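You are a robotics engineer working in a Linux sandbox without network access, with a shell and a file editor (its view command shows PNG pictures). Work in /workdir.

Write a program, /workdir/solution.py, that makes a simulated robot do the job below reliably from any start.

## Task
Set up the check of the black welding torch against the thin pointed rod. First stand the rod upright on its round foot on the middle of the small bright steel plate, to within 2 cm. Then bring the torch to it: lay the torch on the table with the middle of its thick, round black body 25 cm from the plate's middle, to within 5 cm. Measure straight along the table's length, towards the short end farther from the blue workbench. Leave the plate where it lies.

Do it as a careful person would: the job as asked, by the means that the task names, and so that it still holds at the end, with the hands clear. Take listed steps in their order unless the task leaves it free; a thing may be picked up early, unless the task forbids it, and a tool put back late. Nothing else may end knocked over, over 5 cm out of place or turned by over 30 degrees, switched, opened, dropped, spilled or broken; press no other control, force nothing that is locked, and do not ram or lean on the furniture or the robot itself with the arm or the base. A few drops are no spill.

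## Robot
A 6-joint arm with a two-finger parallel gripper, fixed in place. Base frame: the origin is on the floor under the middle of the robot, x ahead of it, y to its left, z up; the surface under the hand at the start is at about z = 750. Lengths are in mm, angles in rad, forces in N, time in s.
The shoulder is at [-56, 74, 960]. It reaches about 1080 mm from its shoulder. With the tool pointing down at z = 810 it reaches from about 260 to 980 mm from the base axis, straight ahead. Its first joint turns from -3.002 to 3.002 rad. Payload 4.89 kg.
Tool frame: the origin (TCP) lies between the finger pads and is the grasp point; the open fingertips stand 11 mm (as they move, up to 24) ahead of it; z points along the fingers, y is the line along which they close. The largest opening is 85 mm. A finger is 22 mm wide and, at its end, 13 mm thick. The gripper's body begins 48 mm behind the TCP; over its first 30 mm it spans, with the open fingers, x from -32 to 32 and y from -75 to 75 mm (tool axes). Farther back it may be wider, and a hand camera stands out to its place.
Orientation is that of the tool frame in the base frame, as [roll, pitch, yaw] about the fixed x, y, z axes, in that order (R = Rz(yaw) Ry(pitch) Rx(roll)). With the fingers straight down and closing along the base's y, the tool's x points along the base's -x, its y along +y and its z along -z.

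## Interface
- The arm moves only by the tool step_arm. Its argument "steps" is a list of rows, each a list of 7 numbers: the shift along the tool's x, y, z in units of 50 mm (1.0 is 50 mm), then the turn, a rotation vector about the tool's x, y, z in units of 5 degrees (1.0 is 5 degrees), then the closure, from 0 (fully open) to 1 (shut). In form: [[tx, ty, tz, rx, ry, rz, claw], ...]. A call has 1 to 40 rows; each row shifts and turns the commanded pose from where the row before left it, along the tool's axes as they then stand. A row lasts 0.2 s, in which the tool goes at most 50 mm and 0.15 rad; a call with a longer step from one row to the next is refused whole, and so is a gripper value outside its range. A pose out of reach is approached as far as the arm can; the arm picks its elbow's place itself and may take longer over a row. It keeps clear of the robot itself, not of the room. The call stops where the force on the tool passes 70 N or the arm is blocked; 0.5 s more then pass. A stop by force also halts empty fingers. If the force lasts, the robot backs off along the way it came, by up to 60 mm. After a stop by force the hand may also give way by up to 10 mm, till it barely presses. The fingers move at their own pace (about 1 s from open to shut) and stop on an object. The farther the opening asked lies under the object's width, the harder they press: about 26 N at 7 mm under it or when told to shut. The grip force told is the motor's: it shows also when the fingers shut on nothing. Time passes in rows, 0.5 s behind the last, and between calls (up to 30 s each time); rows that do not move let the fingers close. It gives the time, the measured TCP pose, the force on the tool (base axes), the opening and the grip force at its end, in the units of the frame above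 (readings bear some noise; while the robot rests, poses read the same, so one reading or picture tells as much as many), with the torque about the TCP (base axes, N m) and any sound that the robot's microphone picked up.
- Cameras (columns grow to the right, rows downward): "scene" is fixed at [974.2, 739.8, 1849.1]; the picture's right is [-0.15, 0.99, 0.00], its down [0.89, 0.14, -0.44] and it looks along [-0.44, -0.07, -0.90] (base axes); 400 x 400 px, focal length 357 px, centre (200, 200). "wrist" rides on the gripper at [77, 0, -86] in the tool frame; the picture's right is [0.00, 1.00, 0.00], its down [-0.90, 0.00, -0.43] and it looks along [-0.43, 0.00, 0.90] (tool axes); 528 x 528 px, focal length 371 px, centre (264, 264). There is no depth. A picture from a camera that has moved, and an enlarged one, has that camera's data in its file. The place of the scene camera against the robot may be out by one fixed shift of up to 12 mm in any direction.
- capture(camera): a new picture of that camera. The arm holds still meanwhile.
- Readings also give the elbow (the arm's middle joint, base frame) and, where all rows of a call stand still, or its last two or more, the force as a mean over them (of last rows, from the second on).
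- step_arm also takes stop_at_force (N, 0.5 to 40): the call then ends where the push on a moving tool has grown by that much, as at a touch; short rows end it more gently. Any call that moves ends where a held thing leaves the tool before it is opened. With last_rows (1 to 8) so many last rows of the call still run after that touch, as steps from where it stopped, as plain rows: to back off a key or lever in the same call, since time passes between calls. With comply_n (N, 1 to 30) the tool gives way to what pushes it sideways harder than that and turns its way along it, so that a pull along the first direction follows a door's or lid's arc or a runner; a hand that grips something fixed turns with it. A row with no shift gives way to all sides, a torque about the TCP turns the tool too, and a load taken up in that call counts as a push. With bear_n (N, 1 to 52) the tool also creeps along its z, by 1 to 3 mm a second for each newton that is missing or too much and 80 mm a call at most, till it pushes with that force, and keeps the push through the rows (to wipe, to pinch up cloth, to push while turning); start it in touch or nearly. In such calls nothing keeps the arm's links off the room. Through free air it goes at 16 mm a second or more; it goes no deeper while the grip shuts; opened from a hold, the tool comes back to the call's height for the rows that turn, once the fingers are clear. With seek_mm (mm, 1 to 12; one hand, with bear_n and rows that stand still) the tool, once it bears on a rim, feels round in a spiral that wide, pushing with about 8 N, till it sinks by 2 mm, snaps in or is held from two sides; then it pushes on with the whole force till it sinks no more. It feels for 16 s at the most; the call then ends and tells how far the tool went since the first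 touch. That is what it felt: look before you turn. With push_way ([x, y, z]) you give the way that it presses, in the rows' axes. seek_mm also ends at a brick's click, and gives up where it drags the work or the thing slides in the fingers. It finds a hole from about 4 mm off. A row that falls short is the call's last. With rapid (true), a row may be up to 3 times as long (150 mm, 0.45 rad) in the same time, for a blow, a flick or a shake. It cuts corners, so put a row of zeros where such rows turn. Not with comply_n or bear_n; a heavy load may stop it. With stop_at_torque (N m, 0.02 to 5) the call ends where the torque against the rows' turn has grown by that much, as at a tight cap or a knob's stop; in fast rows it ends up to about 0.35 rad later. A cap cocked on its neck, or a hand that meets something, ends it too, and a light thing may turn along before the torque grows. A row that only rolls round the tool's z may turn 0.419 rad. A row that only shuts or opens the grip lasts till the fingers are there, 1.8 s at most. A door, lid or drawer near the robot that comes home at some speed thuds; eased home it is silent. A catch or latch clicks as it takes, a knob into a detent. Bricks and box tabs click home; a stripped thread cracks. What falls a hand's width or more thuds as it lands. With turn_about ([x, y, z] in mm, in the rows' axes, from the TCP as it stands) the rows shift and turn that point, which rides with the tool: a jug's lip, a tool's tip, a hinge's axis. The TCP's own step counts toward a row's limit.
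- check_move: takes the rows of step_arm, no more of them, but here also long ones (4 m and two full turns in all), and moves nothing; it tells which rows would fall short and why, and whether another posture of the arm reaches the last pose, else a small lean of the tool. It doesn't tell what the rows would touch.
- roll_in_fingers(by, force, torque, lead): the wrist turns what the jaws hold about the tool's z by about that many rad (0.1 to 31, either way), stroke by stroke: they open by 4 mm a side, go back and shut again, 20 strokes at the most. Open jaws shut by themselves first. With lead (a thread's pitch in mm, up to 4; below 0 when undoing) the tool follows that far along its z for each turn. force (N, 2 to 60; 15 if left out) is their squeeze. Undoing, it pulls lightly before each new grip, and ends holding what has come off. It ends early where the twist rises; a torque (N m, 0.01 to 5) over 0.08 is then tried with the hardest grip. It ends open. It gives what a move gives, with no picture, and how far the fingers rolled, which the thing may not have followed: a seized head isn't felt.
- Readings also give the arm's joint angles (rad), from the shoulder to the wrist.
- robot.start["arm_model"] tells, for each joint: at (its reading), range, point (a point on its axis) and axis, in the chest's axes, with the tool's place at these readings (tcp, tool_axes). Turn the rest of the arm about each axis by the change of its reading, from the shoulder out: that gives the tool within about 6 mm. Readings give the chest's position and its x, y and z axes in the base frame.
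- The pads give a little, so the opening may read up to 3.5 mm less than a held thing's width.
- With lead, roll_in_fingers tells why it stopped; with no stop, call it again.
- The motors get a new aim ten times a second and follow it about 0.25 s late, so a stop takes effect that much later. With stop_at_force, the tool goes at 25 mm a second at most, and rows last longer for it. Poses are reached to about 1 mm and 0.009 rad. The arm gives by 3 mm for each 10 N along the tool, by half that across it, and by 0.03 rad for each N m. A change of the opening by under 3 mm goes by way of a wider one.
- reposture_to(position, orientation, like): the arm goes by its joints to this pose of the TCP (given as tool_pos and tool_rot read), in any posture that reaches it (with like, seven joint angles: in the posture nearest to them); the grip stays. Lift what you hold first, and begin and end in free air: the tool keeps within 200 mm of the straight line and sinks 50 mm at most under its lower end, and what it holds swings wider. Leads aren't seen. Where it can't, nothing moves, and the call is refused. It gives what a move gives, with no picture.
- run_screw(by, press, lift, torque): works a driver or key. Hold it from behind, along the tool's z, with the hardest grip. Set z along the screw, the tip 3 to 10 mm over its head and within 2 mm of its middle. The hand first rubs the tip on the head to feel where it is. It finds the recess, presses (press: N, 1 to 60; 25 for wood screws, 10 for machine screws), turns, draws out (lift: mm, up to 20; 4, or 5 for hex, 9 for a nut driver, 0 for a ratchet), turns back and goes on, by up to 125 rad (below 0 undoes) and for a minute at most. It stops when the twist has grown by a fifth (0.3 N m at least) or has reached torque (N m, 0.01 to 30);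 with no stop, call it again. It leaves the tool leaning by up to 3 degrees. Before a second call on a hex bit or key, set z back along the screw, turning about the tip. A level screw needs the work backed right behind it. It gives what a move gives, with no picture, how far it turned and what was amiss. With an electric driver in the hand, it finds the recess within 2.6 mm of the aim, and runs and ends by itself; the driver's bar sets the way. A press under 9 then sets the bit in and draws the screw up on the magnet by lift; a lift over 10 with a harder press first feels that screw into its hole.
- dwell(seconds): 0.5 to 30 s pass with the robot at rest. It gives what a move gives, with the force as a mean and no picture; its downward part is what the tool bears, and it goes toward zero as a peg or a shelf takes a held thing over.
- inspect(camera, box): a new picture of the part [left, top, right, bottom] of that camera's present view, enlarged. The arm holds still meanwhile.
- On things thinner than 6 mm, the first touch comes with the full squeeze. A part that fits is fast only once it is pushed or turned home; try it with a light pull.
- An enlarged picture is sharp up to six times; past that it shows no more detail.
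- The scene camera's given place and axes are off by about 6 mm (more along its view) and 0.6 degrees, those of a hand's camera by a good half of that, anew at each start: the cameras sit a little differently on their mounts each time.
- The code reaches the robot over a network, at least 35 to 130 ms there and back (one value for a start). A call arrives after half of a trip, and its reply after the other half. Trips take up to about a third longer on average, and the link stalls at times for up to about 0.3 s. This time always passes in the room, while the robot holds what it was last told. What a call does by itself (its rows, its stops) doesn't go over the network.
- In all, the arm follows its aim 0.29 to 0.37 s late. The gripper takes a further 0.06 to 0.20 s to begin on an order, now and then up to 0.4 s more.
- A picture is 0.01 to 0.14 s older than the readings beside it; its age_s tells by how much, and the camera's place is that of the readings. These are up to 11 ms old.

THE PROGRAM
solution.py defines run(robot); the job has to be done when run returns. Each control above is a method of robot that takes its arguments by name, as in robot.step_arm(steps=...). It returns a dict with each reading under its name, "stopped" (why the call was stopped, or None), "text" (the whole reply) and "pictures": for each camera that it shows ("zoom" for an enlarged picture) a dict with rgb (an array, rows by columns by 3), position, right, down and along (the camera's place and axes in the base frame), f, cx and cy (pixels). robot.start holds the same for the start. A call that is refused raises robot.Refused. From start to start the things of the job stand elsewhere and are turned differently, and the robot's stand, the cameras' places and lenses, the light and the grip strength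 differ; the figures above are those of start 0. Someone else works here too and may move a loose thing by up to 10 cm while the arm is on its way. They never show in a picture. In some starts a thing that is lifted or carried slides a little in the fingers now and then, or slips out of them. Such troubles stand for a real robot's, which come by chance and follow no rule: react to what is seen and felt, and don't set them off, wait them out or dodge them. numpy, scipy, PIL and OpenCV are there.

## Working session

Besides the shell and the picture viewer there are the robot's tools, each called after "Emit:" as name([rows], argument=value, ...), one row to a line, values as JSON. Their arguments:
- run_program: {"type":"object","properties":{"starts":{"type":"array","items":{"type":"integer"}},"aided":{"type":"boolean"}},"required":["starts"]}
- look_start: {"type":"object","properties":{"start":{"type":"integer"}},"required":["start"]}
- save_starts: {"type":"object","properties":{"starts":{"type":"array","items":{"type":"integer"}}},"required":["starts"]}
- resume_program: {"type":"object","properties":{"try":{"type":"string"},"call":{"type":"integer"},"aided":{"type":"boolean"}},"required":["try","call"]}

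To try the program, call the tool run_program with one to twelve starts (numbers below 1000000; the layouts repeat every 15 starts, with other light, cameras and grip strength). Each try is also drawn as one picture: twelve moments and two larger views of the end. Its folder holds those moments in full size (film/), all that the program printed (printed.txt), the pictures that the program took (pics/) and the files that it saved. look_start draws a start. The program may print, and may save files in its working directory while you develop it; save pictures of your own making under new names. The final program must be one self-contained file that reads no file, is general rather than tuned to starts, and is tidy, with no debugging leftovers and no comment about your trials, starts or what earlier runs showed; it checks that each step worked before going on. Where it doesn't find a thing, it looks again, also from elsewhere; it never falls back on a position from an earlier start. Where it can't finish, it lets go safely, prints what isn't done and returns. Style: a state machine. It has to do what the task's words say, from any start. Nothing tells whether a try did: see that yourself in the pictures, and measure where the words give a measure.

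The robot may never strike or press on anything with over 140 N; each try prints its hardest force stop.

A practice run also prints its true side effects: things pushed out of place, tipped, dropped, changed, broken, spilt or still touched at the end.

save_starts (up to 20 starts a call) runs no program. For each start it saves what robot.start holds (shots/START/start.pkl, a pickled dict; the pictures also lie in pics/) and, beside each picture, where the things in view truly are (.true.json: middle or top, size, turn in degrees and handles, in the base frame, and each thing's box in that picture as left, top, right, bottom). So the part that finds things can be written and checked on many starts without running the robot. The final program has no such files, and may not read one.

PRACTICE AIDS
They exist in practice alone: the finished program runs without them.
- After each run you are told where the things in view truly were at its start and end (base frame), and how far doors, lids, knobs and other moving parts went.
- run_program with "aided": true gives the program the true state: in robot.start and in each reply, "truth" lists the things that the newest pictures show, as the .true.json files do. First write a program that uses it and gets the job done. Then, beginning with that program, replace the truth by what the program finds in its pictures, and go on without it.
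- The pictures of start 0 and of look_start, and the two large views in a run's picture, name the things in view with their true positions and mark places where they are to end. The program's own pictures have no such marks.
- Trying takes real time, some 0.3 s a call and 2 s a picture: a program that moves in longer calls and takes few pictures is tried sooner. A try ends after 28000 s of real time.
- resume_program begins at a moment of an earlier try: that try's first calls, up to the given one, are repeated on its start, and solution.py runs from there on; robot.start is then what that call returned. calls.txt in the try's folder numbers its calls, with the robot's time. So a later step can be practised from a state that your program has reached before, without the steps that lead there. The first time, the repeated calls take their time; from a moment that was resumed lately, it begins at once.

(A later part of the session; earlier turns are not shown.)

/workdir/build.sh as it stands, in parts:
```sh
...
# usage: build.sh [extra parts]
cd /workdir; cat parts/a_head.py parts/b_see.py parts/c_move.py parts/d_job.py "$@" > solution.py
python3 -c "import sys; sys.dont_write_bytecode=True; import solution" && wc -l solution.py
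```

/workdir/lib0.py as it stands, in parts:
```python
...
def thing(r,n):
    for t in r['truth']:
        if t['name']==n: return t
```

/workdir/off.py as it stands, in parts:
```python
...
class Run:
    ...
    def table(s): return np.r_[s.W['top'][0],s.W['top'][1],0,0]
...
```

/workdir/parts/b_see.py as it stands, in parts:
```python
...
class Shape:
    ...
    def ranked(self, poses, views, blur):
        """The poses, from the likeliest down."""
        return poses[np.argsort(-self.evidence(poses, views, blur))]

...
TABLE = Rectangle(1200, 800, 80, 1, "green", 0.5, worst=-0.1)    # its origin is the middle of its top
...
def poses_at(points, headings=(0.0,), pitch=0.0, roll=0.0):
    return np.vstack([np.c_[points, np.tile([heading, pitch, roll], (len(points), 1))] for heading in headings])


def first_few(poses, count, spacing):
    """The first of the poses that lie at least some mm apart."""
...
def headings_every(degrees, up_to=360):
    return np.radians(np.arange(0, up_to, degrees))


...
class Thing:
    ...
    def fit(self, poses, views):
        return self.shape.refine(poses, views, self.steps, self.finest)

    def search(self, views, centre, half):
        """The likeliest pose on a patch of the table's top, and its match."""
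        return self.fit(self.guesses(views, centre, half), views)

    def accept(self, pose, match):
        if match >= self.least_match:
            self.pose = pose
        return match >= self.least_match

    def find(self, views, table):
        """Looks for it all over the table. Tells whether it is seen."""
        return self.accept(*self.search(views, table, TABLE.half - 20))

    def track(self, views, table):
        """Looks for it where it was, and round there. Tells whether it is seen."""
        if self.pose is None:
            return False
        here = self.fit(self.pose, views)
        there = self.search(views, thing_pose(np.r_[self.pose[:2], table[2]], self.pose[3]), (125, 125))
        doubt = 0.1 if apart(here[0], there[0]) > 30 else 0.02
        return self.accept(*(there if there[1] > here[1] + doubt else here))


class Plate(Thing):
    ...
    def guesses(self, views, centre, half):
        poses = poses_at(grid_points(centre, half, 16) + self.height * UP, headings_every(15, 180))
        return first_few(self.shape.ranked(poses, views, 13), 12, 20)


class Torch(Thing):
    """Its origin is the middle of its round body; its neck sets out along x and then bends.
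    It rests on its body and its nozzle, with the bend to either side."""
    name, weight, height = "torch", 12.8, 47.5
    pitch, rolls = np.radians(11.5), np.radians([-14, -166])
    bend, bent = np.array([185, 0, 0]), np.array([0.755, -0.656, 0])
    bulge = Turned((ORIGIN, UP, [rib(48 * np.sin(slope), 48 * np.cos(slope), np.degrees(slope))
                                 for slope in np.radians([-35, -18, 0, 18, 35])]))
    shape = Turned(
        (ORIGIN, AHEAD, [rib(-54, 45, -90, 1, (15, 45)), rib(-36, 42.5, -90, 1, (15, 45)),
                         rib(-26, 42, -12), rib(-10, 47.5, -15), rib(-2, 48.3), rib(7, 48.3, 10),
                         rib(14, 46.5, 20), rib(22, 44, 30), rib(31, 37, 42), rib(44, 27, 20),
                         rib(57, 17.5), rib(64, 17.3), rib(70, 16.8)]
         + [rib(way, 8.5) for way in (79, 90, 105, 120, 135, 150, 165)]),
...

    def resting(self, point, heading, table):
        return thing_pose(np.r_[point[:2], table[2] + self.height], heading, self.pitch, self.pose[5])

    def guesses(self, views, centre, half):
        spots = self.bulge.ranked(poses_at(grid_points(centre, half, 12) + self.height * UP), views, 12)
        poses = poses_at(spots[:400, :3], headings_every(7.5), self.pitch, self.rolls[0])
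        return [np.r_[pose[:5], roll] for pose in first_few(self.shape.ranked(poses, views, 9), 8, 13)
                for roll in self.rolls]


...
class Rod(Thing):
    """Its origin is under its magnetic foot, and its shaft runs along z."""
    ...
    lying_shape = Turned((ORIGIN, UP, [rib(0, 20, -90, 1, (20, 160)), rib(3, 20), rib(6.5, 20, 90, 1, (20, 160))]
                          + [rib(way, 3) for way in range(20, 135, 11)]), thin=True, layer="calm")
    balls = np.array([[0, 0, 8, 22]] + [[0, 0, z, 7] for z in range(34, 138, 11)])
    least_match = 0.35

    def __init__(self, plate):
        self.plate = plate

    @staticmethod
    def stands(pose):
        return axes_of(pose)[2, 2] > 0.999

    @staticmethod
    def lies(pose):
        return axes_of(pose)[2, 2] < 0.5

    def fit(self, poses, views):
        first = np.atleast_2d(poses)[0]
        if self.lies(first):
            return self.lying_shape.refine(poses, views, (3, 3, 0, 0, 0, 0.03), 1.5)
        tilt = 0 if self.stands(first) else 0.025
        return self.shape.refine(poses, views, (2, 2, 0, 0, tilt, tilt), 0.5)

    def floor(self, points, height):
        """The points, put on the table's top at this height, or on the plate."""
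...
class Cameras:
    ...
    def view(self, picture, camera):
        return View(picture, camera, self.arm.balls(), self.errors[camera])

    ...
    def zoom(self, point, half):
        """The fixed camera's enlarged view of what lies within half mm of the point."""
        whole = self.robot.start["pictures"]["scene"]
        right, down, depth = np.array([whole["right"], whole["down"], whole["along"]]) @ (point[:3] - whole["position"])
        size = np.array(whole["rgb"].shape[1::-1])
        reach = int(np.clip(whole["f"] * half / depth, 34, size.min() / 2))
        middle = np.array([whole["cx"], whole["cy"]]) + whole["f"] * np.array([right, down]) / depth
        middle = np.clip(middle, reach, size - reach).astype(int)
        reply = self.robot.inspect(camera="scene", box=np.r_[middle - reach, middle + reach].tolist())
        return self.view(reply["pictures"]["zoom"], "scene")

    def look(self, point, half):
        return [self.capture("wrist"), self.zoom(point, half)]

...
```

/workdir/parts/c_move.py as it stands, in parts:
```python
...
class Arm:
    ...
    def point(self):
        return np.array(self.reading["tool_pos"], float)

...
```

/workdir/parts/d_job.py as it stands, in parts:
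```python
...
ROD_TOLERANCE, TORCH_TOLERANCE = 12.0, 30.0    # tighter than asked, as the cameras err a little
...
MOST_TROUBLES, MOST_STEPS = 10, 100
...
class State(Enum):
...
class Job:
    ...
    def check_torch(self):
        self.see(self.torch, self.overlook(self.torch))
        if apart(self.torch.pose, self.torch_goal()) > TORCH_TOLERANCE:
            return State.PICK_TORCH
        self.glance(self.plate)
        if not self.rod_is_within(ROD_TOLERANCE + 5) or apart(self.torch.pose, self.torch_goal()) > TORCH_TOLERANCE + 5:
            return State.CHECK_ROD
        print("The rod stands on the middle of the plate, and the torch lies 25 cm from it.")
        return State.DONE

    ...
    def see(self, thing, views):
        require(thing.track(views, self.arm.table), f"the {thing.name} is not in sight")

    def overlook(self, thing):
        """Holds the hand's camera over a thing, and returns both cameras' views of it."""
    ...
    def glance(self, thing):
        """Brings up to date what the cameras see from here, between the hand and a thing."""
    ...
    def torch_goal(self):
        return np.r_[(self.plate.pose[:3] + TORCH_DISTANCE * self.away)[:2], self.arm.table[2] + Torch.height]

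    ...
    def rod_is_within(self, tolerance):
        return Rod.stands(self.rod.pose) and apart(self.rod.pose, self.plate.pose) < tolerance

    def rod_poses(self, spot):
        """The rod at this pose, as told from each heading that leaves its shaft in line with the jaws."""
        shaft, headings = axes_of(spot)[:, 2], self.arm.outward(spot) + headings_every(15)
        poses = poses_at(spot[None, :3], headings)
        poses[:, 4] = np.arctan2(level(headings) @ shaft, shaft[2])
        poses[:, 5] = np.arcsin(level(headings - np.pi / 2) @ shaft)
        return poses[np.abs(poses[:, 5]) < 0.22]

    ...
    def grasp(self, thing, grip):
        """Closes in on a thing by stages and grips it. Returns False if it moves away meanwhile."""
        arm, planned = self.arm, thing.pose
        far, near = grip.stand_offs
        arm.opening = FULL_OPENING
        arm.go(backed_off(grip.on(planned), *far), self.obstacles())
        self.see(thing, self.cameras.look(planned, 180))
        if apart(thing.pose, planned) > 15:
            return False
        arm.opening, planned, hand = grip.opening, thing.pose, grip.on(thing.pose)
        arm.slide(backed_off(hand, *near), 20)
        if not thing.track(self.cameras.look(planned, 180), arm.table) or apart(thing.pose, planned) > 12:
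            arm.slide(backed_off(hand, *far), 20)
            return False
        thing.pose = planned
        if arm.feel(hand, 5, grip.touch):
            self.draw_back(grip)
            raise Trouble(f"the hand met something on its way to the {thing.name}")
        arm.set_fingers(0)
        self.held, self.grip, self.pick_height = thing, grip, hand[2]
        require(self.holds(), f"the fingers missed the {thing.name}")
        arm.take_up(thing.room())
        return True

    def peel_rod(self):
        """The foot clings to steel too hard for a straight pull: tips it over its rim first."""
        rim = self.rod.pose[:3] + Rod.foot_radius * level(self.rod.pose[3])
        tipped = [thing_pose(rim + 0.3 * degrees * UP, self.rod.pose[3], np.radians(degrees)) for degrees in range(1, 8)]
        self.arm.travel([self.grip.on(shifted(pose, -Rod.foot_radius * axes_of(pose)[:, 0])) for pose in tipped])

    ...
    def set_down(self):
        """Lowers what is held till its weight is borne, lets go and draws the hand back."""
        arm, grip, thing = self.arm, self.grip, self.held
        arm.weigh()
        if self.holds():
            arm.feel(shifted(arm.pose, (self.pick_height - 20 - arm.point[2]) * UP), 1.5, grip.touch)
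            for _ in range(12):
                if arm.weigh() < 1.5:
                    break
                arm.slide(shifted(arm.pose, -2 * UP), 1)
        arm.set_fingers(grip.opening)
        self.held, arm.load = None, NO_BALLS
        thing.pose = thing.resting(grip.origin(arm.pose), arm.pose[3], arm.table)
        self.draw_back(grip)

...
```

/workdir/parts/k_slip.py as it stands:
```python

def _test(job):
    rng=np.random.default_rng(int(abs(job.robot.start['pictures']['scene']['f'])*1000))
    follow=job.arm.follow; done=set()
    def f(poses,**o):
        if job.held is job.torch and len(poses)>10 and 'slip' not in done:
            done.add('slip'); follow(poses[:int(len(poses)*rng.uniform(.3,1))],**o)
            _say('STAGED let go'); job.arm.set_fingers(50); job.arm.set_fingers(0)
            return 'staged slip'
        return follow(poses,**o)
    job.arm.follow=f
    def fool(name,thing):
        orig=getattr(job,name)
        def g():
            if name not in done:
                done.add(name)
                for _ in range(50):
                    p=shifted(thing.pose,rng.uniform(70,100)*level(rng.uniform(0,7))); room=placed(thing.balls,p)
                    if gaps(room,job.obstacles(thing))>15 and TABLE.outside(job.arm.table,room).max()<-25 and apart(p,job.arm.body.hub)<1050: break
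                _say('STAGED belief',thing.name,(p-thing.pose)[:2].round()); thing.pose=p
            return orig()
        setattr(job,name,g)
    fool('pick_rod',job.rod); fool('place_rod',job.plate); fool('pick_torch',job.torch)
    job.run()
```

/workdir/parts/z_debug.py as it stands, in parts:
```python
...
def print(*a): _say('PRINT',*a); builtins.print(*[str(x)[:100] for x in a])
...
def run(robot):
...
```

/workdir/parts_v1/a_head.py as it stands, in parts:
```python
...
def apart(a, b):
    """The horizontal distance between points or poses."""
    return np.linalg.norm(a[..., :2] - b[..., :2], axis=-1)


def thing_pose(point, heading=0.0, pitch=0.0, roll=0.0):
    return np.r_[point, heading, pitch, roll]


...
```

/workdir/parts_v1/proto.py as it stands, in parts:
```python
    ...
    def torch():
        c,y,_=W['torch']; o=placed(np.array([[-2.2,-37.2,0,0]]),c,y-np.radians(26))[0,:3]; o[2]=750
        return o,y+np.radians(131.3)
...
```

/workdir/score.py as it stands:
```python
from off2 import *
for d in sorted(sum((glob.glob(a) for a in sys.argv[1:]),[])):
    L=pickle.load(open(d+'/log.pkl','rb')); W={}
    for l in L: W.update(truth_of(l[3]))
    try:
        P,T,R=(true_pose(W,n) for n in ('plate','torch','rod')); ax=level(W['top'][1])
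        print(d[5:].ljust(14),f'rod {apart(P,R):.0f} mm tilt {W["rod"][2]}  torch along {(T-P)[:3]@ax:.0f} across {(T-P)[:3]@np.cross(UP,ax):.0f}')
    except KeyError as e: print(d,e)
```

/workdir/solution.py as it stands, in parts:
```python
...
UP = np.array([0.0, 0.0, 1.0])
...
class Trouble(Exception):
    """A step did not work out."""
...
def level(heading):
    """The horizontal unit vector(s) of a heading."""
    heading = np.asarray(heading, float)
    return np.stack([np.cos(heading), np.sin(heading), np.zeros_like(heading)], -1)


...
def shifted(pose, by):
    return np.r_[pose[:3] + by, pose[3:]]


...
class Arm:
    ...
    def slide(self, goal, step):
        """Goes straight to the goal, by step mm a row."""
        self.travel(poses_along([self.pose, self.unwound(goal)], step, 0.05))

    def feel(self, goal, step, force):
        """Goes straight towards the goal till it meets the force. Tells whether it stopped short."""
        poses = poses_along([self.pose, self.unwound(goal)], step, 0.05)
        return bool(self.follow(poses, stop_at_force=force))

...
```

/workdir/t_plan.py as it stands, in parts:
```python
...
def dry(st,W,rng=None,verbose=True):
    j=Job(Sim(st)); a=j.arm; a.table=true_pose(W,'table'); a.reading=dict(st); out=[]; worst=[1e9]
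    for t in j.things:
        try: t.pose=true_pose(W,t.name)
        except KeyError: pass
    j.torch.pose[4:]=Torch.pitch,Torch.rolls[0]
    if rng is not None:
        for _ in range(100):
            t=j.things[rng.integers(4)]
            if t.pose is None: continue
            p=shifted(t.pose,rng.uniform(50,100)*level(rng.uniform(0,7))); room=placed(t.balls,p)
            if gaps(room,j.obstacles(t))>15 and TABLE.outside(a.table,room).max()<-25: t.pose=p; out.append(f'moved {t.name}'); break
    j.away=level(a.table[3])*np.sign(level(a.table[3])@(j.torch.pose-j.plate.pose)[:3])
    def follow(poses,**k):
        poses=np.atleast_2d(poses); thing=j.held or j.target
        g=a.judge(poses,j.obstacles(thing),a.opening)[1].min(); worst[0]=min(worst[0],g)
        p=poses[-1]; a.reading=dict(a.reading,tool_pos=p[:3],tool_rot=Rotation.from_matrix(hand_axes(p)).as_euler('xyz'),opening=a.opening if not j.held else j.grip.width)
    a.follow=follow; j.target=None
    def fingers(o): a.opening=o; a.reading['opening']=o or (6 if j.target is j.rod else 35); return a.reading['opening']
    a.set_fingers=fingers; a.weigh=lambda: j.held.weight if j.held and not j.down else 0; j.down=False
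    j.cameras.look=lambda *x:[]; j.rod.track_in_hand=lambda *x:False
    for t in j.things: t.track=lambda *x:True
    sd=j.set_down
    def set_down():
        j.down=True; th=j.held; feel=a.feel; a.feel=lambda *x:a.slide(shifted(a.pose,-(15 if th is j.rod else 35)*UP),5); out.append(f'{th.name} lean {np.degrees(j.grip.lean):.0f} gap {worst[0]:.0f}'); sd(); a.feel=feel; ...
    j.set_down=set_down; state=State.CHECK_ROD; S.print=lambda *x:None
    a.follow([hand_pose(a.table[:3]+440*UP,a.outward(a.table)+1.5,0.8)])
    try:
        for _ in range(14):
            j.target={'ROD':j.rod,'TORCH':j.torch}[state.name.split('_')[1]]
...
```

```bash
cd /workdir && cp -r parts parts_v2 && python3 - <<'EOF'
import re
p='parts/b_see.py'; s=open(p).read()
def rep(a,b):
    global s
    assert s.count(a)==1,(s.count(a),a); s=s.replace(a,b)
rep('''    def search(self, views, centre, half):
        """The likeliest pose on a patch of the table's top, and its match."""
        return self.fit(self.guesses(views, centre, half), views)

''','')
rep('''        return self.accept(*self.search(views, table, TABLE.half - 20))

    def track(self, views, table):
        """Looks for it where it was, and round there. Tells whether it is seen."""
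        if self.pose is None:
            return False
        here = self.fit(self.pose, views)
        there = self.search(views, thing_pose(np.r_[self.pose[:2], table[2]], self.pose[3]), (125, 125))
        doubt = 0.1 if apart(here[0], there[0]) > 30 else 0.02
        return self.accept(*(there if there[1] > here[1] + doubt else here))
''','''        return self.accept(*self.fit(self.guesses(views, table, TABLE.half - 20), views))

    def track(self, views, table, allowance=0.0):
        """Looks for it where it was, and round there. Tells whether it is seen.
        The allowance makes up for a poor view."""
        if self.pose is None:
            return False
        around = self.guesses(views, thing_pose(np.r_[self.pose[:2], table[2]], self.pose[3]), (125, 125))
        same_side_up = np.cos(around[:, 5] - self.pose[5]) > 0
        here, there = self.fit(self.pose, views), self.fit(around[same_side_up], views)
        doubt = 0.1 if apart(here[0], there[0]) > 30 else 0.02
        pose, match = there if there[1] > here[1] + doubt else here
        return self.accept(pose, match + allowance)
''')
rep('''    pitch, rolls = np.radians(11.5), np.radians([-14, -166])
''','''    rolls = np.radians([-14, -166])
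''')
rep('''    def resting(self, point, heading, table):
        return thing_pose(np.r_[point[:2], table[2] + self.height], heading, self.pitch, self.pose[5])
''','''    @staticmethod
    def tilt(roll):
        """The pitch at which the nozzle touches the table, and the roll."""
        return np.arcsin((36.5 - 52 * np.sin(roll)) / 245), roll

    def resting(self, point, heading, table):
        self.rolls = np.radians([-14, -166, -31, -149, 13, 167])    # when let go of, it may roll a little
        return thing_pose(np.r_[point[:2], table[2] + self.height], heading, *self.pose[4:])
''')
rep('''        poses = poses_at(spots[:400, :3], headings_every(7.5), self.pitch, self.rolls[0])
        return [np.r_[pose[:5], roll] for pose in first_few(self.shape.ranked(poses, views, 9), 8, 13)
                for roll in self.rolls]
''','''        poses = poses_at(spots[:400, :3], headings_every(7.5), *self.tilt(self.rolls[0]))
        poses = first_few(self.shape.ranked(poses, views, 9), 8, 13)
        return np.array([np.r_[pose[:4], self.tilt(roll)] for pose in poses for roll in self.rolls])
''')
open(p,'w').write(s)
p='parts/d_job.py'; s=open(p).read()
rep('''        if not thing.track(self.cameras.look(planned, 180), arm.table) or apart(thing.pose, planned) > 12:
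''','''        is_seen = thing.track(self.cameras.look(planned, 180), arm.table, allowance=0.12)
        if not is_seen or apart(thing.pose, planned) > 12:
''')
open(p,'w').write(s)
EOF
sed -i 's/j.torch.pose\[4:\]=Torch.pitch,Torch.rolls\[0\]/j.torch.pose[4:]=Torch.tilt(Torch.rolls[0])/; s/t.track=lambda \*x:True/t.track=lambda *x,**k:True/' t_plan.py
./build.sh parts/z_debug.py parts/k_slip.py
```

```text
1285 solution.py
```

Emit:
run_program(starts=[51,56,57,58], aided=true)

```text
start 51: the program ran to its end; ended at 320 s after 170 calls; force stops 0; side effects: none; picture: runs/033_start51/film.png
truly, at the start (base frame, mm): thin pointed rod middle [467.0, 638.0, 819.0], turned -76.0 degrees; bright test plate middle [315.0, 921.0, 755.0], turned -45.0 degrees; welding torch middle [695.0, 534.0, 789.0], turned 26.0 degrees; welding table top top [283.0, 636.0, 750.0], turned -45.0 degrees; tube offcut middle [122.0, 416.0, 800.0], turned -45.0 degrees
truly, at the end (base frame, mm): thin pointed rod middle [314.0, 919.0, 829.0], turned -60.0 degrees; bright test plate middle [315.0, 921.0, 755.0], turned -45.0 degrees; welding torch middle [398.0, 757.0, 796.0], turned 63.0 degrees; welding table top top [283.0, 636.0, 750.0], turned -45.0 degrees; gas nozzle middle [239.0, 732.0, 767.0], turned 63.0 degrees
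PLACE_TORCH: the arm did not get there (staged slip)
The rod stands on the middle of the plate, and the torch lies 25 cm from it.
21 states; 6 BAD; cpu 139

start 56: the program ran to its end; ended at 331 s after 168 calls; force stops 0; side effects: none; picture: runs/033_start56/film.png
truly, at the start (base frame, mm): thin pointed rod middle [274.0, 510.0, 819.0], turned 68.0 degrees; bright test plate middle [97.0, 906.0, 755.0], turned -45.0 degrees; welding torch middle [730.0, 498.0, 789.0], turned 26.0 degrees; welding table top top [318.0, 601.0, 750.0], turned -45.0 degrees; tube offcut middle [256.0, 327.0, 800.0], turned -45.0 degrees; gas nozzle middle [589.0, 576.0, 761.0], turned 26.0 degrees
truly, at the end (base frame, mm): thin pointed rod middle [96.0, 908.0, 829.0], turned 103.0 degrees; bright test plate middle [97.0, 905.0, 755.0], turned -45.0 degrees; welding torch middle [188.0, 753.0, 780.0], turned 53.0 degrees; welding table top top [318.0, 601.0, 750.0], turned -45.0 degrees; tube offcut middle [256.0, 327.0, 800.0], turned -45.0 degrees; gas nozzle middle [24.0, 744.0, 768.0], turned 53.0 degrees
PLACE_TORCH: the arm did not get there (staged slip)
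The rod stands on the middle of the plate, and the torch lies 25 cm from it.
21 states; 6 BAD; cpu 140

start 57: the program ran to its end; ended at 324 s after 172 calls; force stops 0; side effects: none; picture: runs/033_start57/film.png
truly, at the start (base frame, mm): thin pointed rod middle [533.0, 16.0, 819.0], turned -62.0 degrees; bright test plate middle [788.0, 465.0, 755.0], turned -90.0 degrees; welding torch middle [819.0, -64.0, 789.0], turned -19.0 degrees; welding table top top [600.0, 300.0, 750.0], turned -90.0 degrees; gas nozzle middle [774.0, 91.0, 761.0], turned -19.0 degrees; tube offcut middle [240.0, 150.0, 800.0], turned -90.0 degrees
truly, at the end (base frame, mm): thin pointed rod middle [787.0, 463.0, 829.0], turned -32.0 degrees; bright test plate middle [788.0, 465.0, 755.0], turned -90.0 degrees; welding torch middle [746.0, 298.0, 785.0], turned 6.0 degrees; welding table top top [600.0, 300.0, 750.0], turned -90.0 degrees; gas nozzle middle [635.0, 417.0, 764.0], turned 6.0 degrees
PLACE_TORCH: the arm did not get there (staged slip)
The rod stands on the middle of the plate, and the torch lies 25 cm from it.
21 states; 0 BAD; cpu 143

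start 58: the program ran to its end; ended at 313 s after 170 calls; force stops 0; side effects: none; picture: runs/033_start58/film.png
truly, at the start (base frame, mm): thin pointed rod middle [301.0, 694.0, 819.0], turned -85.0 degrees; bright test plate middle [194.0, 853.0, 755.0], turned -45.0 degrees; welding torch middle [660.0, 569.0, 789.0], turned 26.0 degrees; welding table top top [247.0, 672.0, 750.0], turned -45.0 degrees; tube offcut middle [125.0, 412.0, 800.0], turned -45.0 degrees
truly, at the end (base frame, mm): thin pointed rod middle [192.0, 854.0, 829.0], turned -80.0 degrees; bright test plate middle [194.0, 854.0, 755.0], turned -45.0 degrees; welding torch middle [288.0, 716.0, 785.0], turned 44.0 degrees; welding table top top [247.0, 672.0, 750.0], turned -45.0 degrees; tube offcut middle [125.0, 412.0, 800.0], turned -45.0 degrees; gas nozzle middle [128.0, 743.0, 764.0], turned 44.0 degrees
PLACE_TORCH: the arm did not get there (staged slip)
The rod stands on the middle of the plate, and the torch lies 25 cm from it.
21 states; 0 BAD; cpu 137
```

```bash
cd /workdir && python3 score.py 'runs/033*'; for s in 51 56 57; do echo == $s; sed -n '/STAGED let go/,$p' runs/033_start$s/out.txt | grep "torch\|weigh\|stopped\|rows 1 " | cut -c1-150; done
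```

```text
033_start51    rod 2 mm tilt 0  torch along 247 across -4
033_start56    rod 3 mm tilt 0  torch along 253 across -3
033_start57    rod 2 mm tilt 0  torch along 249 across -5
033_start58    rod 2 mm tilt 0  torch along 250 across -4
== 51
    #98 t=184.3 rows 1 -> [493.6, 671.8, 815.0] open 51.0 F [-0.1, 1.3, 1.9] 
    #99 t=185.7 rows 1 -> [492.0, 672.4, 814.5] open 35.0 F [-4.8, 2.1, 2.5] 
    #100 weigh -2.9 z 814.5 open 35.0
    #101 t=189.0 rows 36 -> [492.2, 672.0, 814.6] open 35.0 F [-1.4, 3.4, 1.0] stopped in row 6: the force on the tool changed by as much as was aske
    #102 weigh -0.8 z 814.7 open 35.0
    #103 t=192.1 rows 1 -> [492.1, 671.6, 814.7] open 61.9 F [-1.2, 0.1, 0.5] 
      truth: torch [480. 689. 795.]->[479. 685. 798.] yaw 42.0 tilt 80
  find torch True m=[0.44] [557. 648. 798. 174.  12. -14.] err [-1.  7. -9.] 1deg BAD 13.7s
STATE check_torch
  track torch True m=[0.35 0.43] [560. 649. 798. 174.  15. -31.] err [ 3.  8. -9.] 0deg BAD 2.6s
STATE pick_torch
  track torch True m=[0.41 0.43] [559. 647. 798. 174.  15. -31.] err [ 1.  7. -9.] 0deg BAD 2.5s
  track torch True m=[0.34 0.38] [556. 649. 798. 167.  12. -14.] err [-2.  8. -9.] -6deg BAD 2.6s
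    #142 t=276.4 rows 1 -> [490.2, 654.0, 776.1] open 35.6 F [0.4, -0.9, 0.3] 
    #144 weigh 12.7 z 811.7 open 35.6
STATE place_torch
    #151 weigh 12.8 z 810.4 open 35.6
    #152 t=294.8 rows 36 -> [421.3, 728.9, 778.3] open 35.6 F [1.4, 0.9, -8.7] stopped in row 26: the force on the tool changed by as much as was ask
    #153 weigh 7.8 z 778.7 open 35.6
    #155 weigh 1.7 z 777.8 open 35.6
    #157 weigh -2.3 z 776.5 open 35.6
    #158 t=303.1 rows 1 -> [420.2, 729.1, 776.5] open 62.7 F [0.7, 0.2, 0.6] 
STATE check_torch
  track torch True m=[0.44 0.45] [487. 749. 798. 194.  15. -31.] err [-0.  6. -7.] -1deg BAD 2.5s
  track torch True m=[0.46 0.46] [487. 750. 798. 194.  15. -31.] err [-0.  7. -7.] -0deg BAD 2.7s
PRINT The rod stands on the middle of the plate, and the torch lies 25 cm from it.
== 56
    #96 t=193.7 rows 1 -> [321.9, 658.5, 816.2] open 50.3 F [0.1, 1.7, 2.6] 
    #97 t=195.2 rows 1 -> [318.8, 659.8, 818.2] open 35.4 F [-8.7, 5.2, 6.6] 
    #98 weigh -7.0 z 818.2 open 35.4
    #99 t=198.1 rows 38 -> [319.2, 660.5, 818.4] open 35.4 F [0.1, 1.7, -0.9] stopped in row 4: the force on the tool changed by as much as was aske
    #100 weigh -0.1 z 818.4 open 35.4
    #101 t=201.8 rows 1 -> [319.1, 660.6, 817.4] open 61.5 F [-1.5, 0.1, -0.4] 
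  find torch True m=[0.52] [390. 669. 798. 186.   6.  13.] err [-2.  6.  8.] 3deg BAD 14.2s
STATE check_torch
  track torch True m=[0.52 0.52] [391. 669. 798. 187.   6.  13.] err [-1.  6.  8.] 3deg BAD 2.5s
STATE pick_torch
  track torch True m=[0.38 0.46] [391. 669. 798. 186.   6.  13.] err [-1.  5.  8.] 3deg BAD 2.5s
  track torch True m=[0.42 0.39] [386. 669. 798. 187.   6.  13.] err [-6.  5.  8.] 3deg BAD 2.6s
    #140 t=285.5 rows 1 -> [315.3, 660.3, 786.0] open 34.0 F [-2.7, 1.6, 0.8] 
    #142 weigh 12.6 z 821.0 open 34.0
STATE place_torch
    #149 weigh 12.9 z 824.4 open 34.0
    #150 t=305.7 rows 38 -> [199.4, 717.6, 790.1] open 34.0 F [2.6, 1.8, -8.5] stopped in row 28: the force on the tool changed by as much as was ask
    #151 weigh 8.7 z 790.7 open 34.0
    #153 weigh 4.2 z 790.2 open 34.0
    #155 weigh -0.1 z 789.3 open 34.0
    #156 t=314.8 rows 1 -> [197.7, 716.4, 788.6] open 62.6 F [0.3, 0.6, 0.7] 
STATE check_torch
  track torch True m=[0.42 0.42] [272. 733. 798. 190.   6.  13.] err [-1.  9.  9.] 5deg BAD 2.7s
  track torch True m=[0.46 0.46] [272. 735. 798. 190.   6.  13.] err [-2. 10.  9.] 5deg BAD 2.5s
PRINT The rod stands on the middle of the plate, and the torch lies 25 cm from it.
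== 57
    #98 t=188.8 rows 1 -> [739.5, 201.1, 816.1] open 49.7 F [0.0, -0.1, -0.8] 
    #99 t=190.7 rows 1 -> [738.6, 203.2, 817.2] open 35.1 F [-2.2, 5.3, 3.0] 
    #100 weigh -1.9 z 817.1 open 35.1
    #101 t=193.6 rows 38 -> [738.8, 203.4, 817.1] open 35.1 F [0.3, 2.4, -0.6] stopped in row 5: the force on the tool changed by as much as was aske
    #102 weigh -0.5 z 817.2 open 35.1
    #103 t=196.7 rows 1 -> [739.1, 203.4, 817.0] open 62.1 F [0.1, -1.1, 0.1] 
  find torch True m=[0.5] [792. 157. 797. 139.   6.  13.] err [-3.  3.  4.] 0deg 14.0s
STATE check_torch
  track torch True m=[0.47 0.47] [793. 157. 797. 139.   6.  13.] err [-2.  3.  4.] 0deg 2.7s
STATE pick_torch
  track torch True m=[0.47 0.48] [795. 158. 797. 139.   6.  13.] err [0. 3. 4.] 1deg 2.6s
  track torch True m=[0.43 0.43] [794. 159. 797. 139.   6.  13.] err [-1.  4.  4.] 1deg 2.5s
    #142 t=281.7 rows 1 -> [738.6, 206.5, 788.4] open 35.6 F [-0.5, -0.3, -0.7] 
    #144 weigh 12.7 z 823.5 open 35.6
STATE place_torch
    #151 weigh 12.7 z 822.2 open 35.6
    #152 t=297.8 rows 37 -> [732.6, 263.8, 794.3] open 35.6 F [2.3, 0.3, -9.7] stopped in row 23: the force on the tool changed by as much as was ask
    #153 weigh 9.0 z 794.9 open 35.6
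    #155 weigh 6.4 z 794.8 open 35.6
    #157 weigh 2.9 z 794.3 open 35.6
    #159 weigh -0.3 z 793.8 open 35.6
    #160 t=308.8 rows 1 -> [732.0, 265.0, 793.5] open 61.8 F [-0.9, -0.2, 0.0] 
STATE check_torch
  track torch True m=[0.48 0.48] [783. 220. 797. 139.   6.  13.] err [0. 4. 4.] 1deg 2.5s
  track torch True m=[0.46 0.45] [783. 220. 797. 138.   6.  13.] err [0. 4. 4.] 1deg 2.5s
PRINT The rod stands on the middle of the plate, and the torch lies 25 cm from it.
```

View /workdir/runs/033_start56/film.png

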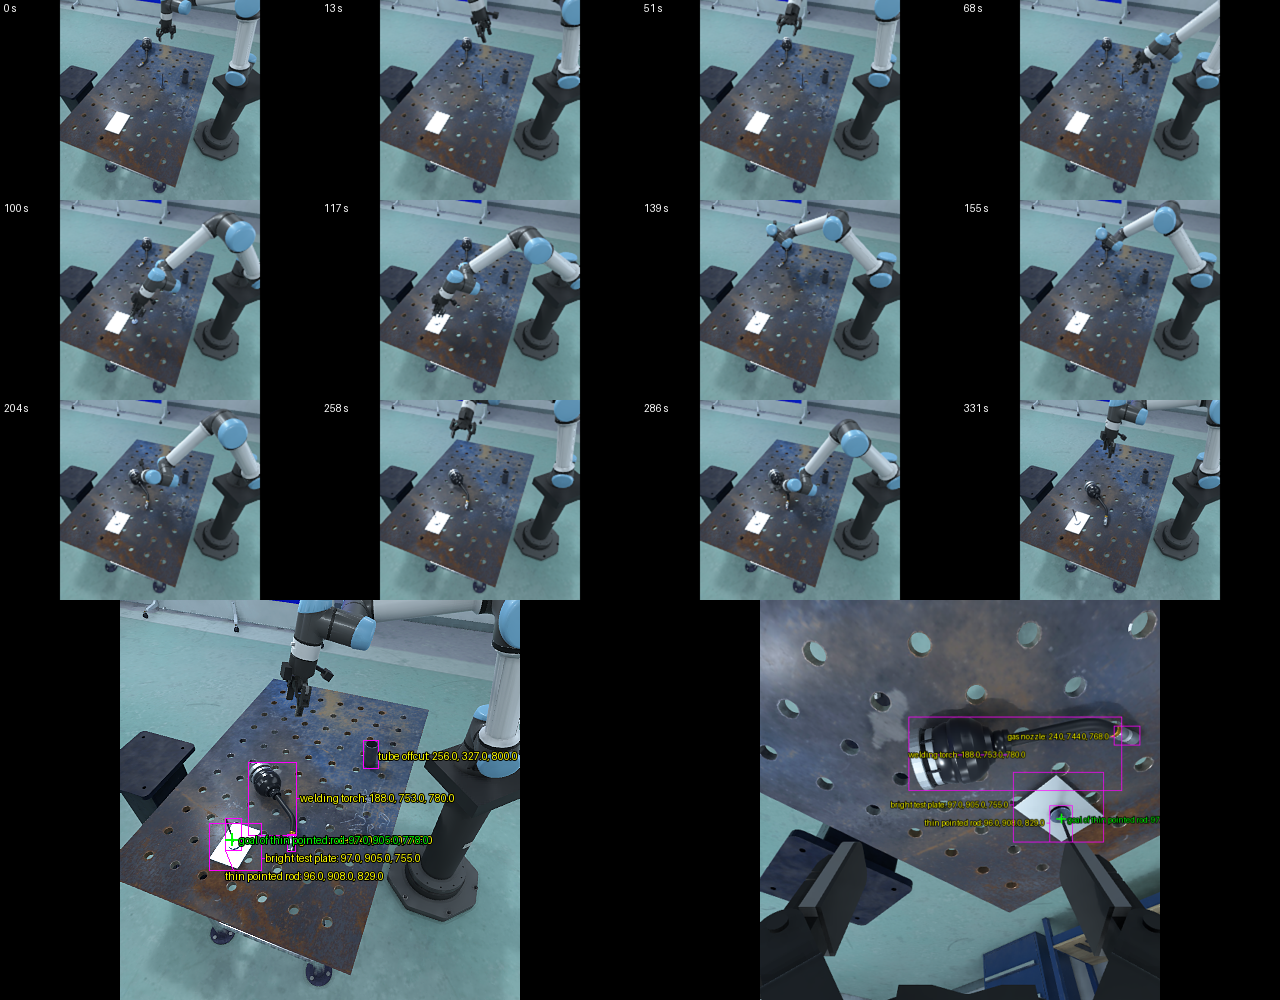

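```bash
cd /workdir && python3 - <<'EOF'
p='parts/d_job.py'; s=open(p).read()
def rep(a,b):
    global s
    assert s.count(a)==1,(s.count(a),a); s=s.replace(a,b)
rep('''                arm.slide(shifted(arm.pose, -2 * UP), 1)
''','''                arm.feel(shifted(arm.pose, -2 * UP), 1, 20)
''')
rep('''        self.see(self.torch, self.overlook(self.torch))
        if apart(self.torch.pose, self.torch_goal()) > TORCH_TOLERANCE:
            return State.PICK_TORCH
        self.glance(self.plate)
        if not self.rod_is_within(ROD_TOLERANCE + 5) or apart(self.torch.pose, self.torch_goal()) > TORCH_TOLERANCE + 5:
            return State.CHECK_ROD
''','''        self.see(self.torch, self.overlook(self.torch))
        if not self.torch_is_within(TORCH_TOLERANCE):
            return State.PICK_TORCH
        self.glance(self.plate)
        if not (self.rod_is_within(ROD_TOLERANCE + 5) and self.torch_is_within(TORCH_TOLERANCE + 5)):
            return State.CHECK_ROD
''')
rep('''    def rod_poses(self, spot):
''','''    def torch_is_within(self, tolerance):
        return apart(self.torch.pose, self.torch_goal()) < tolerance

    def rod_poses(self, spot):
''')
rep('''        rim = self.rod.pose[:3] + Rod.foot_radius * level(self.rod.pose[3])
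        tipped = [thing_pose(rim + 0.3 * degrees * UP, self.rod.pose[3], np.radians(degrees)) for degrees in range(1, 8)]
''','''        heading = self.rod.pose[3]
        rim = self.rod.pose[:3] + Rod.foot_radius * level(heading)
        tipped = [thing_pose(rim + 0.3 * degrees * UP, heading, np.radians(degrees)) for degrees in range(1, 8)]
''')
open(p,'w').write(s)
p='parts/b_see.py'; s=open(p).read()
rep('''        right, down, depth = np.array([whole["right"], whole["down"], whole["along"]]) @ (point[:3] - whole["position"])
''','''        right, down, depth = ((point[:3] - whole["position"]) @ whole[axis] for axis in ("right", "down", "along"))
''')
open(p,'w').write(s)
EOF
./build.sh; awk 'length>118{print FILENAME": "FNR": "length}' solution.py; python3 -m pyflakes solution.py 2>&1 | head; python3 - <<'EOF'
import re,ast,collections
s=open('/workdir/solution.py').read(); t=ast.parse(s)
names=[n.name for n in ast.walk(t) if isinstance(n,(ast.FunctionDef,ast.ClassDef))]+[n.id for n in ast.walk(t) if isinstance(n,ast.Name) and isinstance(n.ctx,ast.Store)]+[n.attr for n in ast.walk(t) if isinstance(n,ast.Attribute) and isinstance(n.ctx,ast.Store)]
print([n for n in set(names) if len(re.findall(r'\b'+n+r'\b',s))<2])
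print(re.findall(r'.*(?:truth|open\(|pickle|trial |start \d).*',s))
EOF
cat > parts/k_quit.py <<'EOF'

def _test(job):
    which=job.torch if int(job.robot.start['pictures']['scene']['f']*1000)%2 else job.rod
    carry=job.carry
    def f(pose):
        carry(pose)
        if job.held is which: job.troubles=MOST_TROUBLES; raise Trouble('staged')
    job.carry=f; job.run()
EOF
./build.sh parts/z_debug.py parts/k_quit.py
```

```text
1187 solution.py
python3.13: No module named pyflakes
['recover', 'survey', 'check_torch', 'place_torch', 'pick_rod', 'place_rod', 'pick_torch', 'check_rod', 'give_up']
[]
1273 solution.py
```

Emit:
run_program(starts=[42,43,45], aided=true)

```text
start 42: the program ran to its end; ended at 347 s after 184 calls; force stops 1, the hardest at 70 N; side effects: none; picture: runs/034_start42/film.png
truly, at the start (base frame, mm): thin pointed rod middle [533.0, 16.0, 819.0], turned -62.0 degrees; bright test plate middle [788.0, 465.0, 755.0], turned -90.0 degrees; welding torch middle [819.0, -64.0, 789.0], turned -19.0 degrees; welding table top top [600.0, 300.0, 750.0], turned -90.0 degrees; tube offcut middle [240.0, 150.0, 800.0], turned -90.0 degrees; gas nozzle middle [774.0, 91.0, 761.0], turned -19.0 degrees
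truly, at the end (base frame, mm): thin pointed rod middle [671.0, 458.0, 819.0], turned -73.0 degrees; bright test plate middle [788.0, 465.0, 755.0], turned -90.0 degrees; welding torch middle [819.0, -64.0, 789.0], turned -19.0 degrees; welding table top top [600.0, 300.0, 750.0], turned -90.0 degrees; gas nozzle middle [774.0, 91.0, 761.0], turned -19.0 degrees
PLACE_ROD: the arm did not get there (stopped in row 3: the force on the tool changed by as much as 
PLACE_ROD: the arm did not get there (stopped in row 2: the force on the tool changed by as much as 
PLACE_ROD: the rod hangs by its tip
PLACE_ROD: staged
Not done: standing the rod on the middle of the plate.
Not done: laying the torch 25 cm from the plate.
21 states; 0 BAD; cpu 207

start 43: the program ran to its end; ended at 101 s after 48 calls; force stops 0; side effects: none; picture: runs/034_start43/film.png
truly, at the start (base frame, mm): thin pointed rod middle [301.0, 694.0, 819.0], turned -85.0 degrees; bright test plate middle [194.0, 853.0, 755.0], turned -45.0 degrees; welding torch middle [660.0, 569.0, 789.0], turned 26.0 degrees; welding table top top [247.0, 672.0, 750.0], turned -45.0 degrees
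truly, at the end (base frame, mm): thin pointed rod middle [123.0, 759.0, 819.0], turned -77.0 degrees; bright test plate middle [194.0, 853.0, 755.0], turned -45.0 degrees; welding torch middle [660.0, 569.0, 789.0], turned 26.0 degrees; welding table top top [247.0, 672.0, 750.0], turned -45.0 degrees; tube offcut middle [125.0, 412.0, 800.0], turned -45.0 degrees; gas nozzle middle [518.0, 647.0, 761.0], turned 26.0 degrees
PLACE_ROD: staged
Not done: standing the rod on the middle of the plate.
Not done: laying the torch 25 cm from the plate.
6 states; 0 BAD; cpu 53

start 45: the program ran to its end; ended at 101 s after 48 calls; force stops 0; side effects: none; picture: runs/034_start45/film.png
truly, at the start (base frame, mm): thin pointed rod middle [390.0, 683.0, 819.0], turned -45.0 degrees; bright test plate middle [208.0, 1025.0, 755.0], turned -45.0 degrees; welding torch middle [695.0, 605.0, 789.0], turned 26.0 degrees; welding table top top [283.0, 707.0, 750.0], turned -45.0 degrees; tube offcut middle [223.0, 435.0, 800.0], turned -45.0 degrees; gas nozzle middle [553.0, 683.0, 761.0], turned 26.0 degrees
truly, at the end (base frame, mm): thin pointed rod middle [139.0, 934.0, 819.0], turned -73.0 degrees; bright test plate middle [208.0, 1025.0, 755.0], turned -45.0 degrees; welding torch middle [695.0, 605.0, 789.0], turned 26.0 degrees; welding table top top [283.0, 707.0, 750.0], turned -45.0 degrees; tube offcut middle [223.0, 435.0, 800.0], turned -45.0 degrees
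PLACE_ROD: staged
Not done: standing the rod on the middle of the plate.
Not done: laying the torch 25 cm from the plate.
6 states; 1 BAD; cpu 53
```

```bash
cd /workdir && sed -n '/STATE pick_rod/,$p' runs/034_start42/out.txt | grep -v "rows .* open 8\|bench\|table\|torch\|tube\| plate " | cut -c1-200; grep -n "70\b" runs/034_start42/calls.txt | head; cat runs/034_start42/printed.txt
```

```text
STATE pick_rod
  track rod True m=[0.77 0.77] [531.  16. 750.   2.   0.   0.] err [-2.  0. -0.] tilt 0/0 0.4s
    #31 t=59.8 rows 4 -> [505.9, 15.4, 896.9] open 45.2 F [0.8, 0.2, 0.2] 
  track rod True m=[0.69 0.69] [531.  17. 750.   2.   0.   0.] err [-2.  1. -0.] tilt 0/0 0.3s
    #34 t=63.6 rows 11 -> [529.0, 15.5, 847.4] open 45.2 F [-1.4, -0.3, 0.2] 
    #35 t=65.3 rows 1 -> [528.9, 15.8, 847.4] open 6.1 F [0.6, -0.1, 0.7] 
    #36 t=67.4 rows 7 -> [541.0, 16.6, 850.6] open 6.1 F [-0.5, -0.2, -1.5] 
    #37 t=69.1 rows 5 -> [528.6, 16.9, 881.8] open 6.1 F [1.0, -0.3, -0.1] 
    #38 weigh 1.1 z 881.9 open 6.1
STATE place_rod
  track_in_hand rod True m=[0.73] [535.  17. 784.   2.  -2.   0.] err [-1. -0. -0.] tilt 2/2 0.4s
    #42 t=76.9 rows 24 -> [541.8, 55.7, 882.7] open 5.7 F [0.1, -1.2, -0.6] stopped in row 3: the force on the tool changed by as much as was aske
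PRINT PLACE_ROD: the arm did not get there (stopped in row 3: the force on the tool changed by as much as was asked; the commanded pose now lies on the row's line, as far along as the tool got)
STATE recover
    #43 weigh -0.0 z 882.5 open 5.7
    #44 t=79.5 rows 37 -> [541.5, 56.4, 882.7] open 5.7 F [-0.5, -0.1, 0.7] stopped in row 3: the force on the tool changed by as much as was aske
    #45 weigh 0.3 z 882.8 open 5.7
    #46 t=82.3 rows 1 -> [541.5, 56.3, 882.8] open 44.8 F [-0.7, 0.2, 0.9] 
    #47 t=83.8 rows 4 -> [518.0, 54.1, 932.6] open 44.8 F [-0.1, 0.0, -0.1] 
    #48 t=85.5 rows 5 -> [492.2, 52.1, 992.1] open 44.8 F [-0.2, 1.0, -0.4] 
STATE survey
  find rod True m=[0.68] [540.  58. 749.  90.   0.   0.] err [-2.  1. -1.] tilt 0/0 9.0s
STATE check_rod
  track rod True m=[0.69 0.69] [540.  58. 749.  90.   0.   0.] err [-2.  0. -1.] tilt 0/0 0.4s
STATE pick_rod
  track rod True m=[0.69 0.69] [541.  58. 749.   7.   0.   0.] err [-2.  0. -1.] tilt 0/0 0.3s
    #77 t=144.8 rows 4 -> [515.7, 54.2, 896.1] open 44.7 F [0.2, -0.5, 0.0] 
  track rod True m=[0.67 0.67] [541.  58. 749.   7.   0.   0.] err [-2.  0. -1.] tilt 0/0 0.4s
    #80 t=148.4 rows 11 -> [538.8, 57.1, 847.4] open 44.7 F [-0.2, 0.3, 0.2] 
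    #81 t=150.1 rows 1 -> [538.7, 56.3, 847.2] open 5.9 F [-0.2, -2.7, 0.0] 
    #82 t=152.2 rows 7 -> [550.5, 59.6, 850.8] open 5.9 F [-0.1, -0.5, -0.2] 
    #83 t=153.9 rows 5 -> [538.4, 57.3, 882.3] open 5.6 F [0.1, 0.6, -1.3] 
    #84 weigh 0.8 z 882.2 open 5.6
STATE place_rod
  track_in_hand rod True m=[0.65] [546.  59. 761.   7.  -2.   0.] err [-2. -0. -1.] tilt 2/1 0.4s
    #88 t=160.4 rows 22 -> [543.1, 69.9, 883.0] open 5.6 F [-0.3, 0.5, -0.8] stopped in row 2: the force on the tool changed by as much as was aske
PRINT PLACE_ROD: the arm did not get there (stopped in row 2: the force on the tool changed by as much as was asked; the commanded pose now lies on the row's line, as far along as the tool got)
STATE recover
    #89 weigh 1.0 z 883.0 open 5.6
    #90 t=163.0 rows 38 -> [542.1, 69.7, 883.0] open 5.6 F [-0.3, -0.1, 0.8] stopped in row 3: the force on the tool changed by as much as was aske
    #91 weigh -0.1 z 883.0 open 5.6
    #92 t=165.8 rows 1 -> [542.2, 69.7, 883.0] open 44.8 F [-0.1, 0.2, -0.1] 
    #93 t=167.3 rows 4 -> [518.8, 66.5, 933.0] open 44.8 F [0.2, 0.8, 0.1] 
    #94 t=169.0 rows 5 -> [491.4, 61.9, 991.9] open 44.8 F [0.2, 0.2, -0.3] 
STATE survey
  find rod True m=[0.54] [546.  71. 750.  90.   0.   0.] err [-3.  1. -0.] tilt 0/0 9.4s
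STATE check_rod
  track rod True m=[0.74 0.74] [546.  72. 750.  90.   0.   0.] err [-4.  2. -0.] tilt 0/0 0.3s
STATE pick_rod
  track rod True m=[0.61 0.61] [546.  70. 750.  23.   0.   0.] err [-2.  0. -0.] tilt 0/0 0.4s
    #123 t=225.2 rows 4 -> [514.8, 56.5, 890.9] open 44.7 F [-0.1, 0.3, 0.0] 
  track rod True m=[0.49 0.49] [546.  70. 750.  23.   0.   0.] err [-2.  0. -0.] tilt 0/0 0.4s
    #126 t=228.8 rows 11 -> [542.1, 68.5, 847.6] open 44.7 F [0.3, 0.1, 0.8] 
    #127 t=230.4 rows 1 -> [542.4, 67.7, 847.4] open 6.0 F [1.1, -2.7, -0.4] 
    #128 t=232.5 rows 7 -> [554.4, 75.2, 850.7] open 6.0 F [1.1, 0.1, -0.3] 
    #129 t=234.2 rows 5 -> [543.3, 69.2, 882.2] open 5.5 F [0.2, -0.1, -1.2] 
    #130 weigh 0.9 z 882.0 open 5.5
STATE place_rod
  track_in_hand rod True m=[0.62] [550.  72. 756.  23.  -2.   0.] err [-3. -2.  0.] tilt 2/0 0.3s
PRINT PLACE_ROD: the rod hangs by its tip
STATE recover
    #133 weigh 1.1 z 882.0 open 5.5
    #134 t=241.8 rows 37 -> [545.4, 68.7, 877.6] open 5.5 F [-0.2, 0.0, 0.8] stopped in row 5: the force on the tool passed its limit at 70 N (the 
    #135 weigh -0.6 z 876.4 open 5.5
    #136 t=244.6 rows 1 -> [547.5, 69.6, 876.4] open 44.9 F [0.3, 0.0, 0.4] 
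    #137 t=246.1 rows 4 -> [517.7, 56.3, 920.8] open 44.9 F [0.7, 0.1, -0.1] 
    #138 t=247.8 rows 5 -> [484.6, 40.8, 973.5] open 44.9 F [0.2, -0.3, 0.2] 
STATE survey
  find rod True m=[0.6] [548.  73. 750.  90.   0.   0.] err [-2.  2. -0.] tilt 0/0 8.1s
STATE check_rod
  track rod True m=[0.58 0.58] [548.  72. 750.  90.   0.   0.] err [-2.  1. -0.] tilt 0/0 0.3s
STATE pick_rod
  track rod True m=[0.64 0.64] [549.  73. 750.  23.   0.   0.] err [-1.  2. -0.] tilt 0/0 0.4s
    #167 t=304.1 rows 4 -> [515.8, 58.8, 891.6] open 44.9 F [0.5, 0.5, 0.1] 
  track rod True m=[0.53 0.53] [549.  72. 750.  23.   0.   0.] err [-1.  1. -0.] tilt 0/0 0.4s
    #170 t=308.0 rows 12 -> [546.0, 71.1, 847.7] open 44.9 F [0.0, 0.0, 0.9] 
    #171 t=309.6 rows 1 -> [546.2, 69.7, 847.6] open 5.6 F [2.1, -3.3, 0.4] 
    #172 t=311.7 rows 7 -> [555.7, 77.5, 849.7] open 5.6 F [0.7, 0.4, -0.7] 
    #173 t=313.4 rows 5 -> [546.3, 71.6, 882.4] open 5.6 F [-0.2, -0.8, -1.4] 
    #174 weigh 0.8 z 882.3 open 5.6
STATE place_rod
  track_in_hand rod True m=[0.73] [549.  74. 784.  23.  -0.   0.] err [-1.  1. -0.] tilt 0/1 0.3s
    #178 t=334.3 rows 21 -> [667.1, 455.3, 883.4] open 5.6 F [-0.7, -0.3, -0.2] 
PRINT PLACE_ROD: staged
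STATE give_up
    #179 weigh 0.8 z 883.2 open 5.6
    #180 t=341.2 rows 38 -> [667.4, 455.8, 848.6] open 5.6 F [-1.7, -0.3, -1.6] stopped in row 25: the force on the tool changed by as much as was ask
    #181 weigh 0.8 z 848.6 open 5.6
    #182 t=344.1 rows 1 -> [667.4, 455.8, 848.6] open 45.0 F [0.1, 0.2, -0.7] 
    #183 t=345.5 rows 4 -> [641.0, 439.4, 894.1] open 45.0 F [-0.3, 0.7, -0.2] 
    #184 t=347.2 rows 5 -> [610.4, 419.2, 947.6] open 45.0 F [-0.7, 0.2, 0.4] 
PRINT Not done: standing the rod on the middle of the plate.
38:38 70.4 s dwell
39:39 70.5 s capture
40:40 70.7 s inspect
70:70 138.8 s step_arm
170:170 308.0 s step_arm
PLACE_ROD: the arm did not get there (stopped in row 3: the force on the tool changed by as much as 
PLACE_ROD: the arm did not get there (stopped in row 2: the force on the tool changed by as much as 
PLACE_ROD: the rod hangs by its tip
PLACE_ROD: staged
Not done: standing the rod on the middle of the plate.
Not done: laying the torch 25 cm from the plate.
21 states; 0 BAD; cpu 207
```

```bash
cd /workdir && sed -n '128,137p' runs/034_start42/calls.txt && cat > parts/r_touch.py <<'EOF'
import numpy as np
from scipy.spatial.transform import Rotation
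STEP=1.5
def run(robot):
    A=Rotation.from_euler('xyz',robot.start['tool_rot']).as_matrix()
    print(robot.start['tool_pos'])
    r=robot.step_arm(steps=[[*(A.T@[0,0,-STEP]/50),0,0,0,1]]*30,stop_at_force=4)
    print(r['text'][:900])
EOF
cp parts/r_touch.py solution.py
```

```text
128 232.5 s step_arm
129 234.2 s step_arm
130 235.6 s dwell
131 235.6 s capture
132 235.9 s inspect
133 240.2 s dwell
134 241.8 s step_arm
135 243.1 s dwell
136 244.6 s step_arm
137 246.1 s step_arm
```

Emit:
resume_program(try="034_start42", call=133)

```text
start 42: the program ran to its end; ended at 241 s after 1 calls; force stops 1, the hardest at 70 N; side effects: rod is still touched; picture: runs/035_start42/film.png
truly, at the start (base frame, mm): thin pointed rod middle [533.0, 16.0, 819.0], turned -62.0 degrees; bright test plate middle [788.0, 465.0, 755.0], turned -90.0 degrees; welding torch middle [819.0, -64.0, 789.0], turned -19.0 degrees; welding table top top [600.0, 300.0, 750.0], turned -90.0 degrees; tube offcut middle [240.0, 150.0, 800.0], turned -90.0 degrees; gas nozzle middle [774.0, 91.0, 761.0], turned -19.0 degrees
truly, at the end (base frame, mm): thin pointed rod middle [551.0, 74.0, 819.0], turned -63.0 degrees; bright test plate middle [788.0, 465.0, 755.0], turned -90.0 degrees; welding torch middle [819.0, -64.0, 789.0], turned -19.0 degrees; welding table top top [600.0, 300.0, 750.0], turned -90.0 degrees; gas nozzle middle [774.0, 91.0, 761.0], turned -19.0 degrees; tube offcut middle [240.0, 150.0, 800.0], turned -90.0 degrees
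[543.7, 71.2, 882.2]
clock: 241.3
tool_pos: [544.3, 71.0, 874.8]
tool_rot: [-3.138, 0.618, -2.733]
wrist_force: [-0.4, 0.3, -0.6]
ft_torque: [0.0, 0.0, -0.04]
opening: 5.8
finger_force: 35.9
joint angles: [-0.342, 0.169, 0.0, 2.525, 3.176, 1.168, -0.649]
elbow: [131.7, -18.5, 1377.8]
joints allow a turn about the tool's z of: [3.665, -2.269]
chest position: [-0.2, -0.2, 960.1]
chest axes: [[1.0, 0.0, 0.0001], [0.0, 1.0, 0.0001], [-0.0001, -0.0001, 1.0]]
stops so far: 1, the hardest at 70 N
stopped in row 6: the force on the tool passed its limit at 70 N (the readings are from after the stop); the commanded pose is now the measured one
```

```bash
cd /workdir && cat > solution.py <<'EOF'
import numpy as np
from scipy.spatial.transform import Rotation
def run(robot):
    A=Rotation.from_euler('xyz',robot.start['tool_rot']).as_matrix()
    for i in range(9):
        r=robot.step_arm(steps=[[*(A.T@[0,0,-0.5]/50),0,0,0,1]]*3,stop_at_force=4)
        print(r['tool_pos'],r['wrist_force'],r['ft_torque'],r['opening'],(r['stopped'] or '')[:70])
        if r['stopped']: break
EOF
```

```text
(no output)
```

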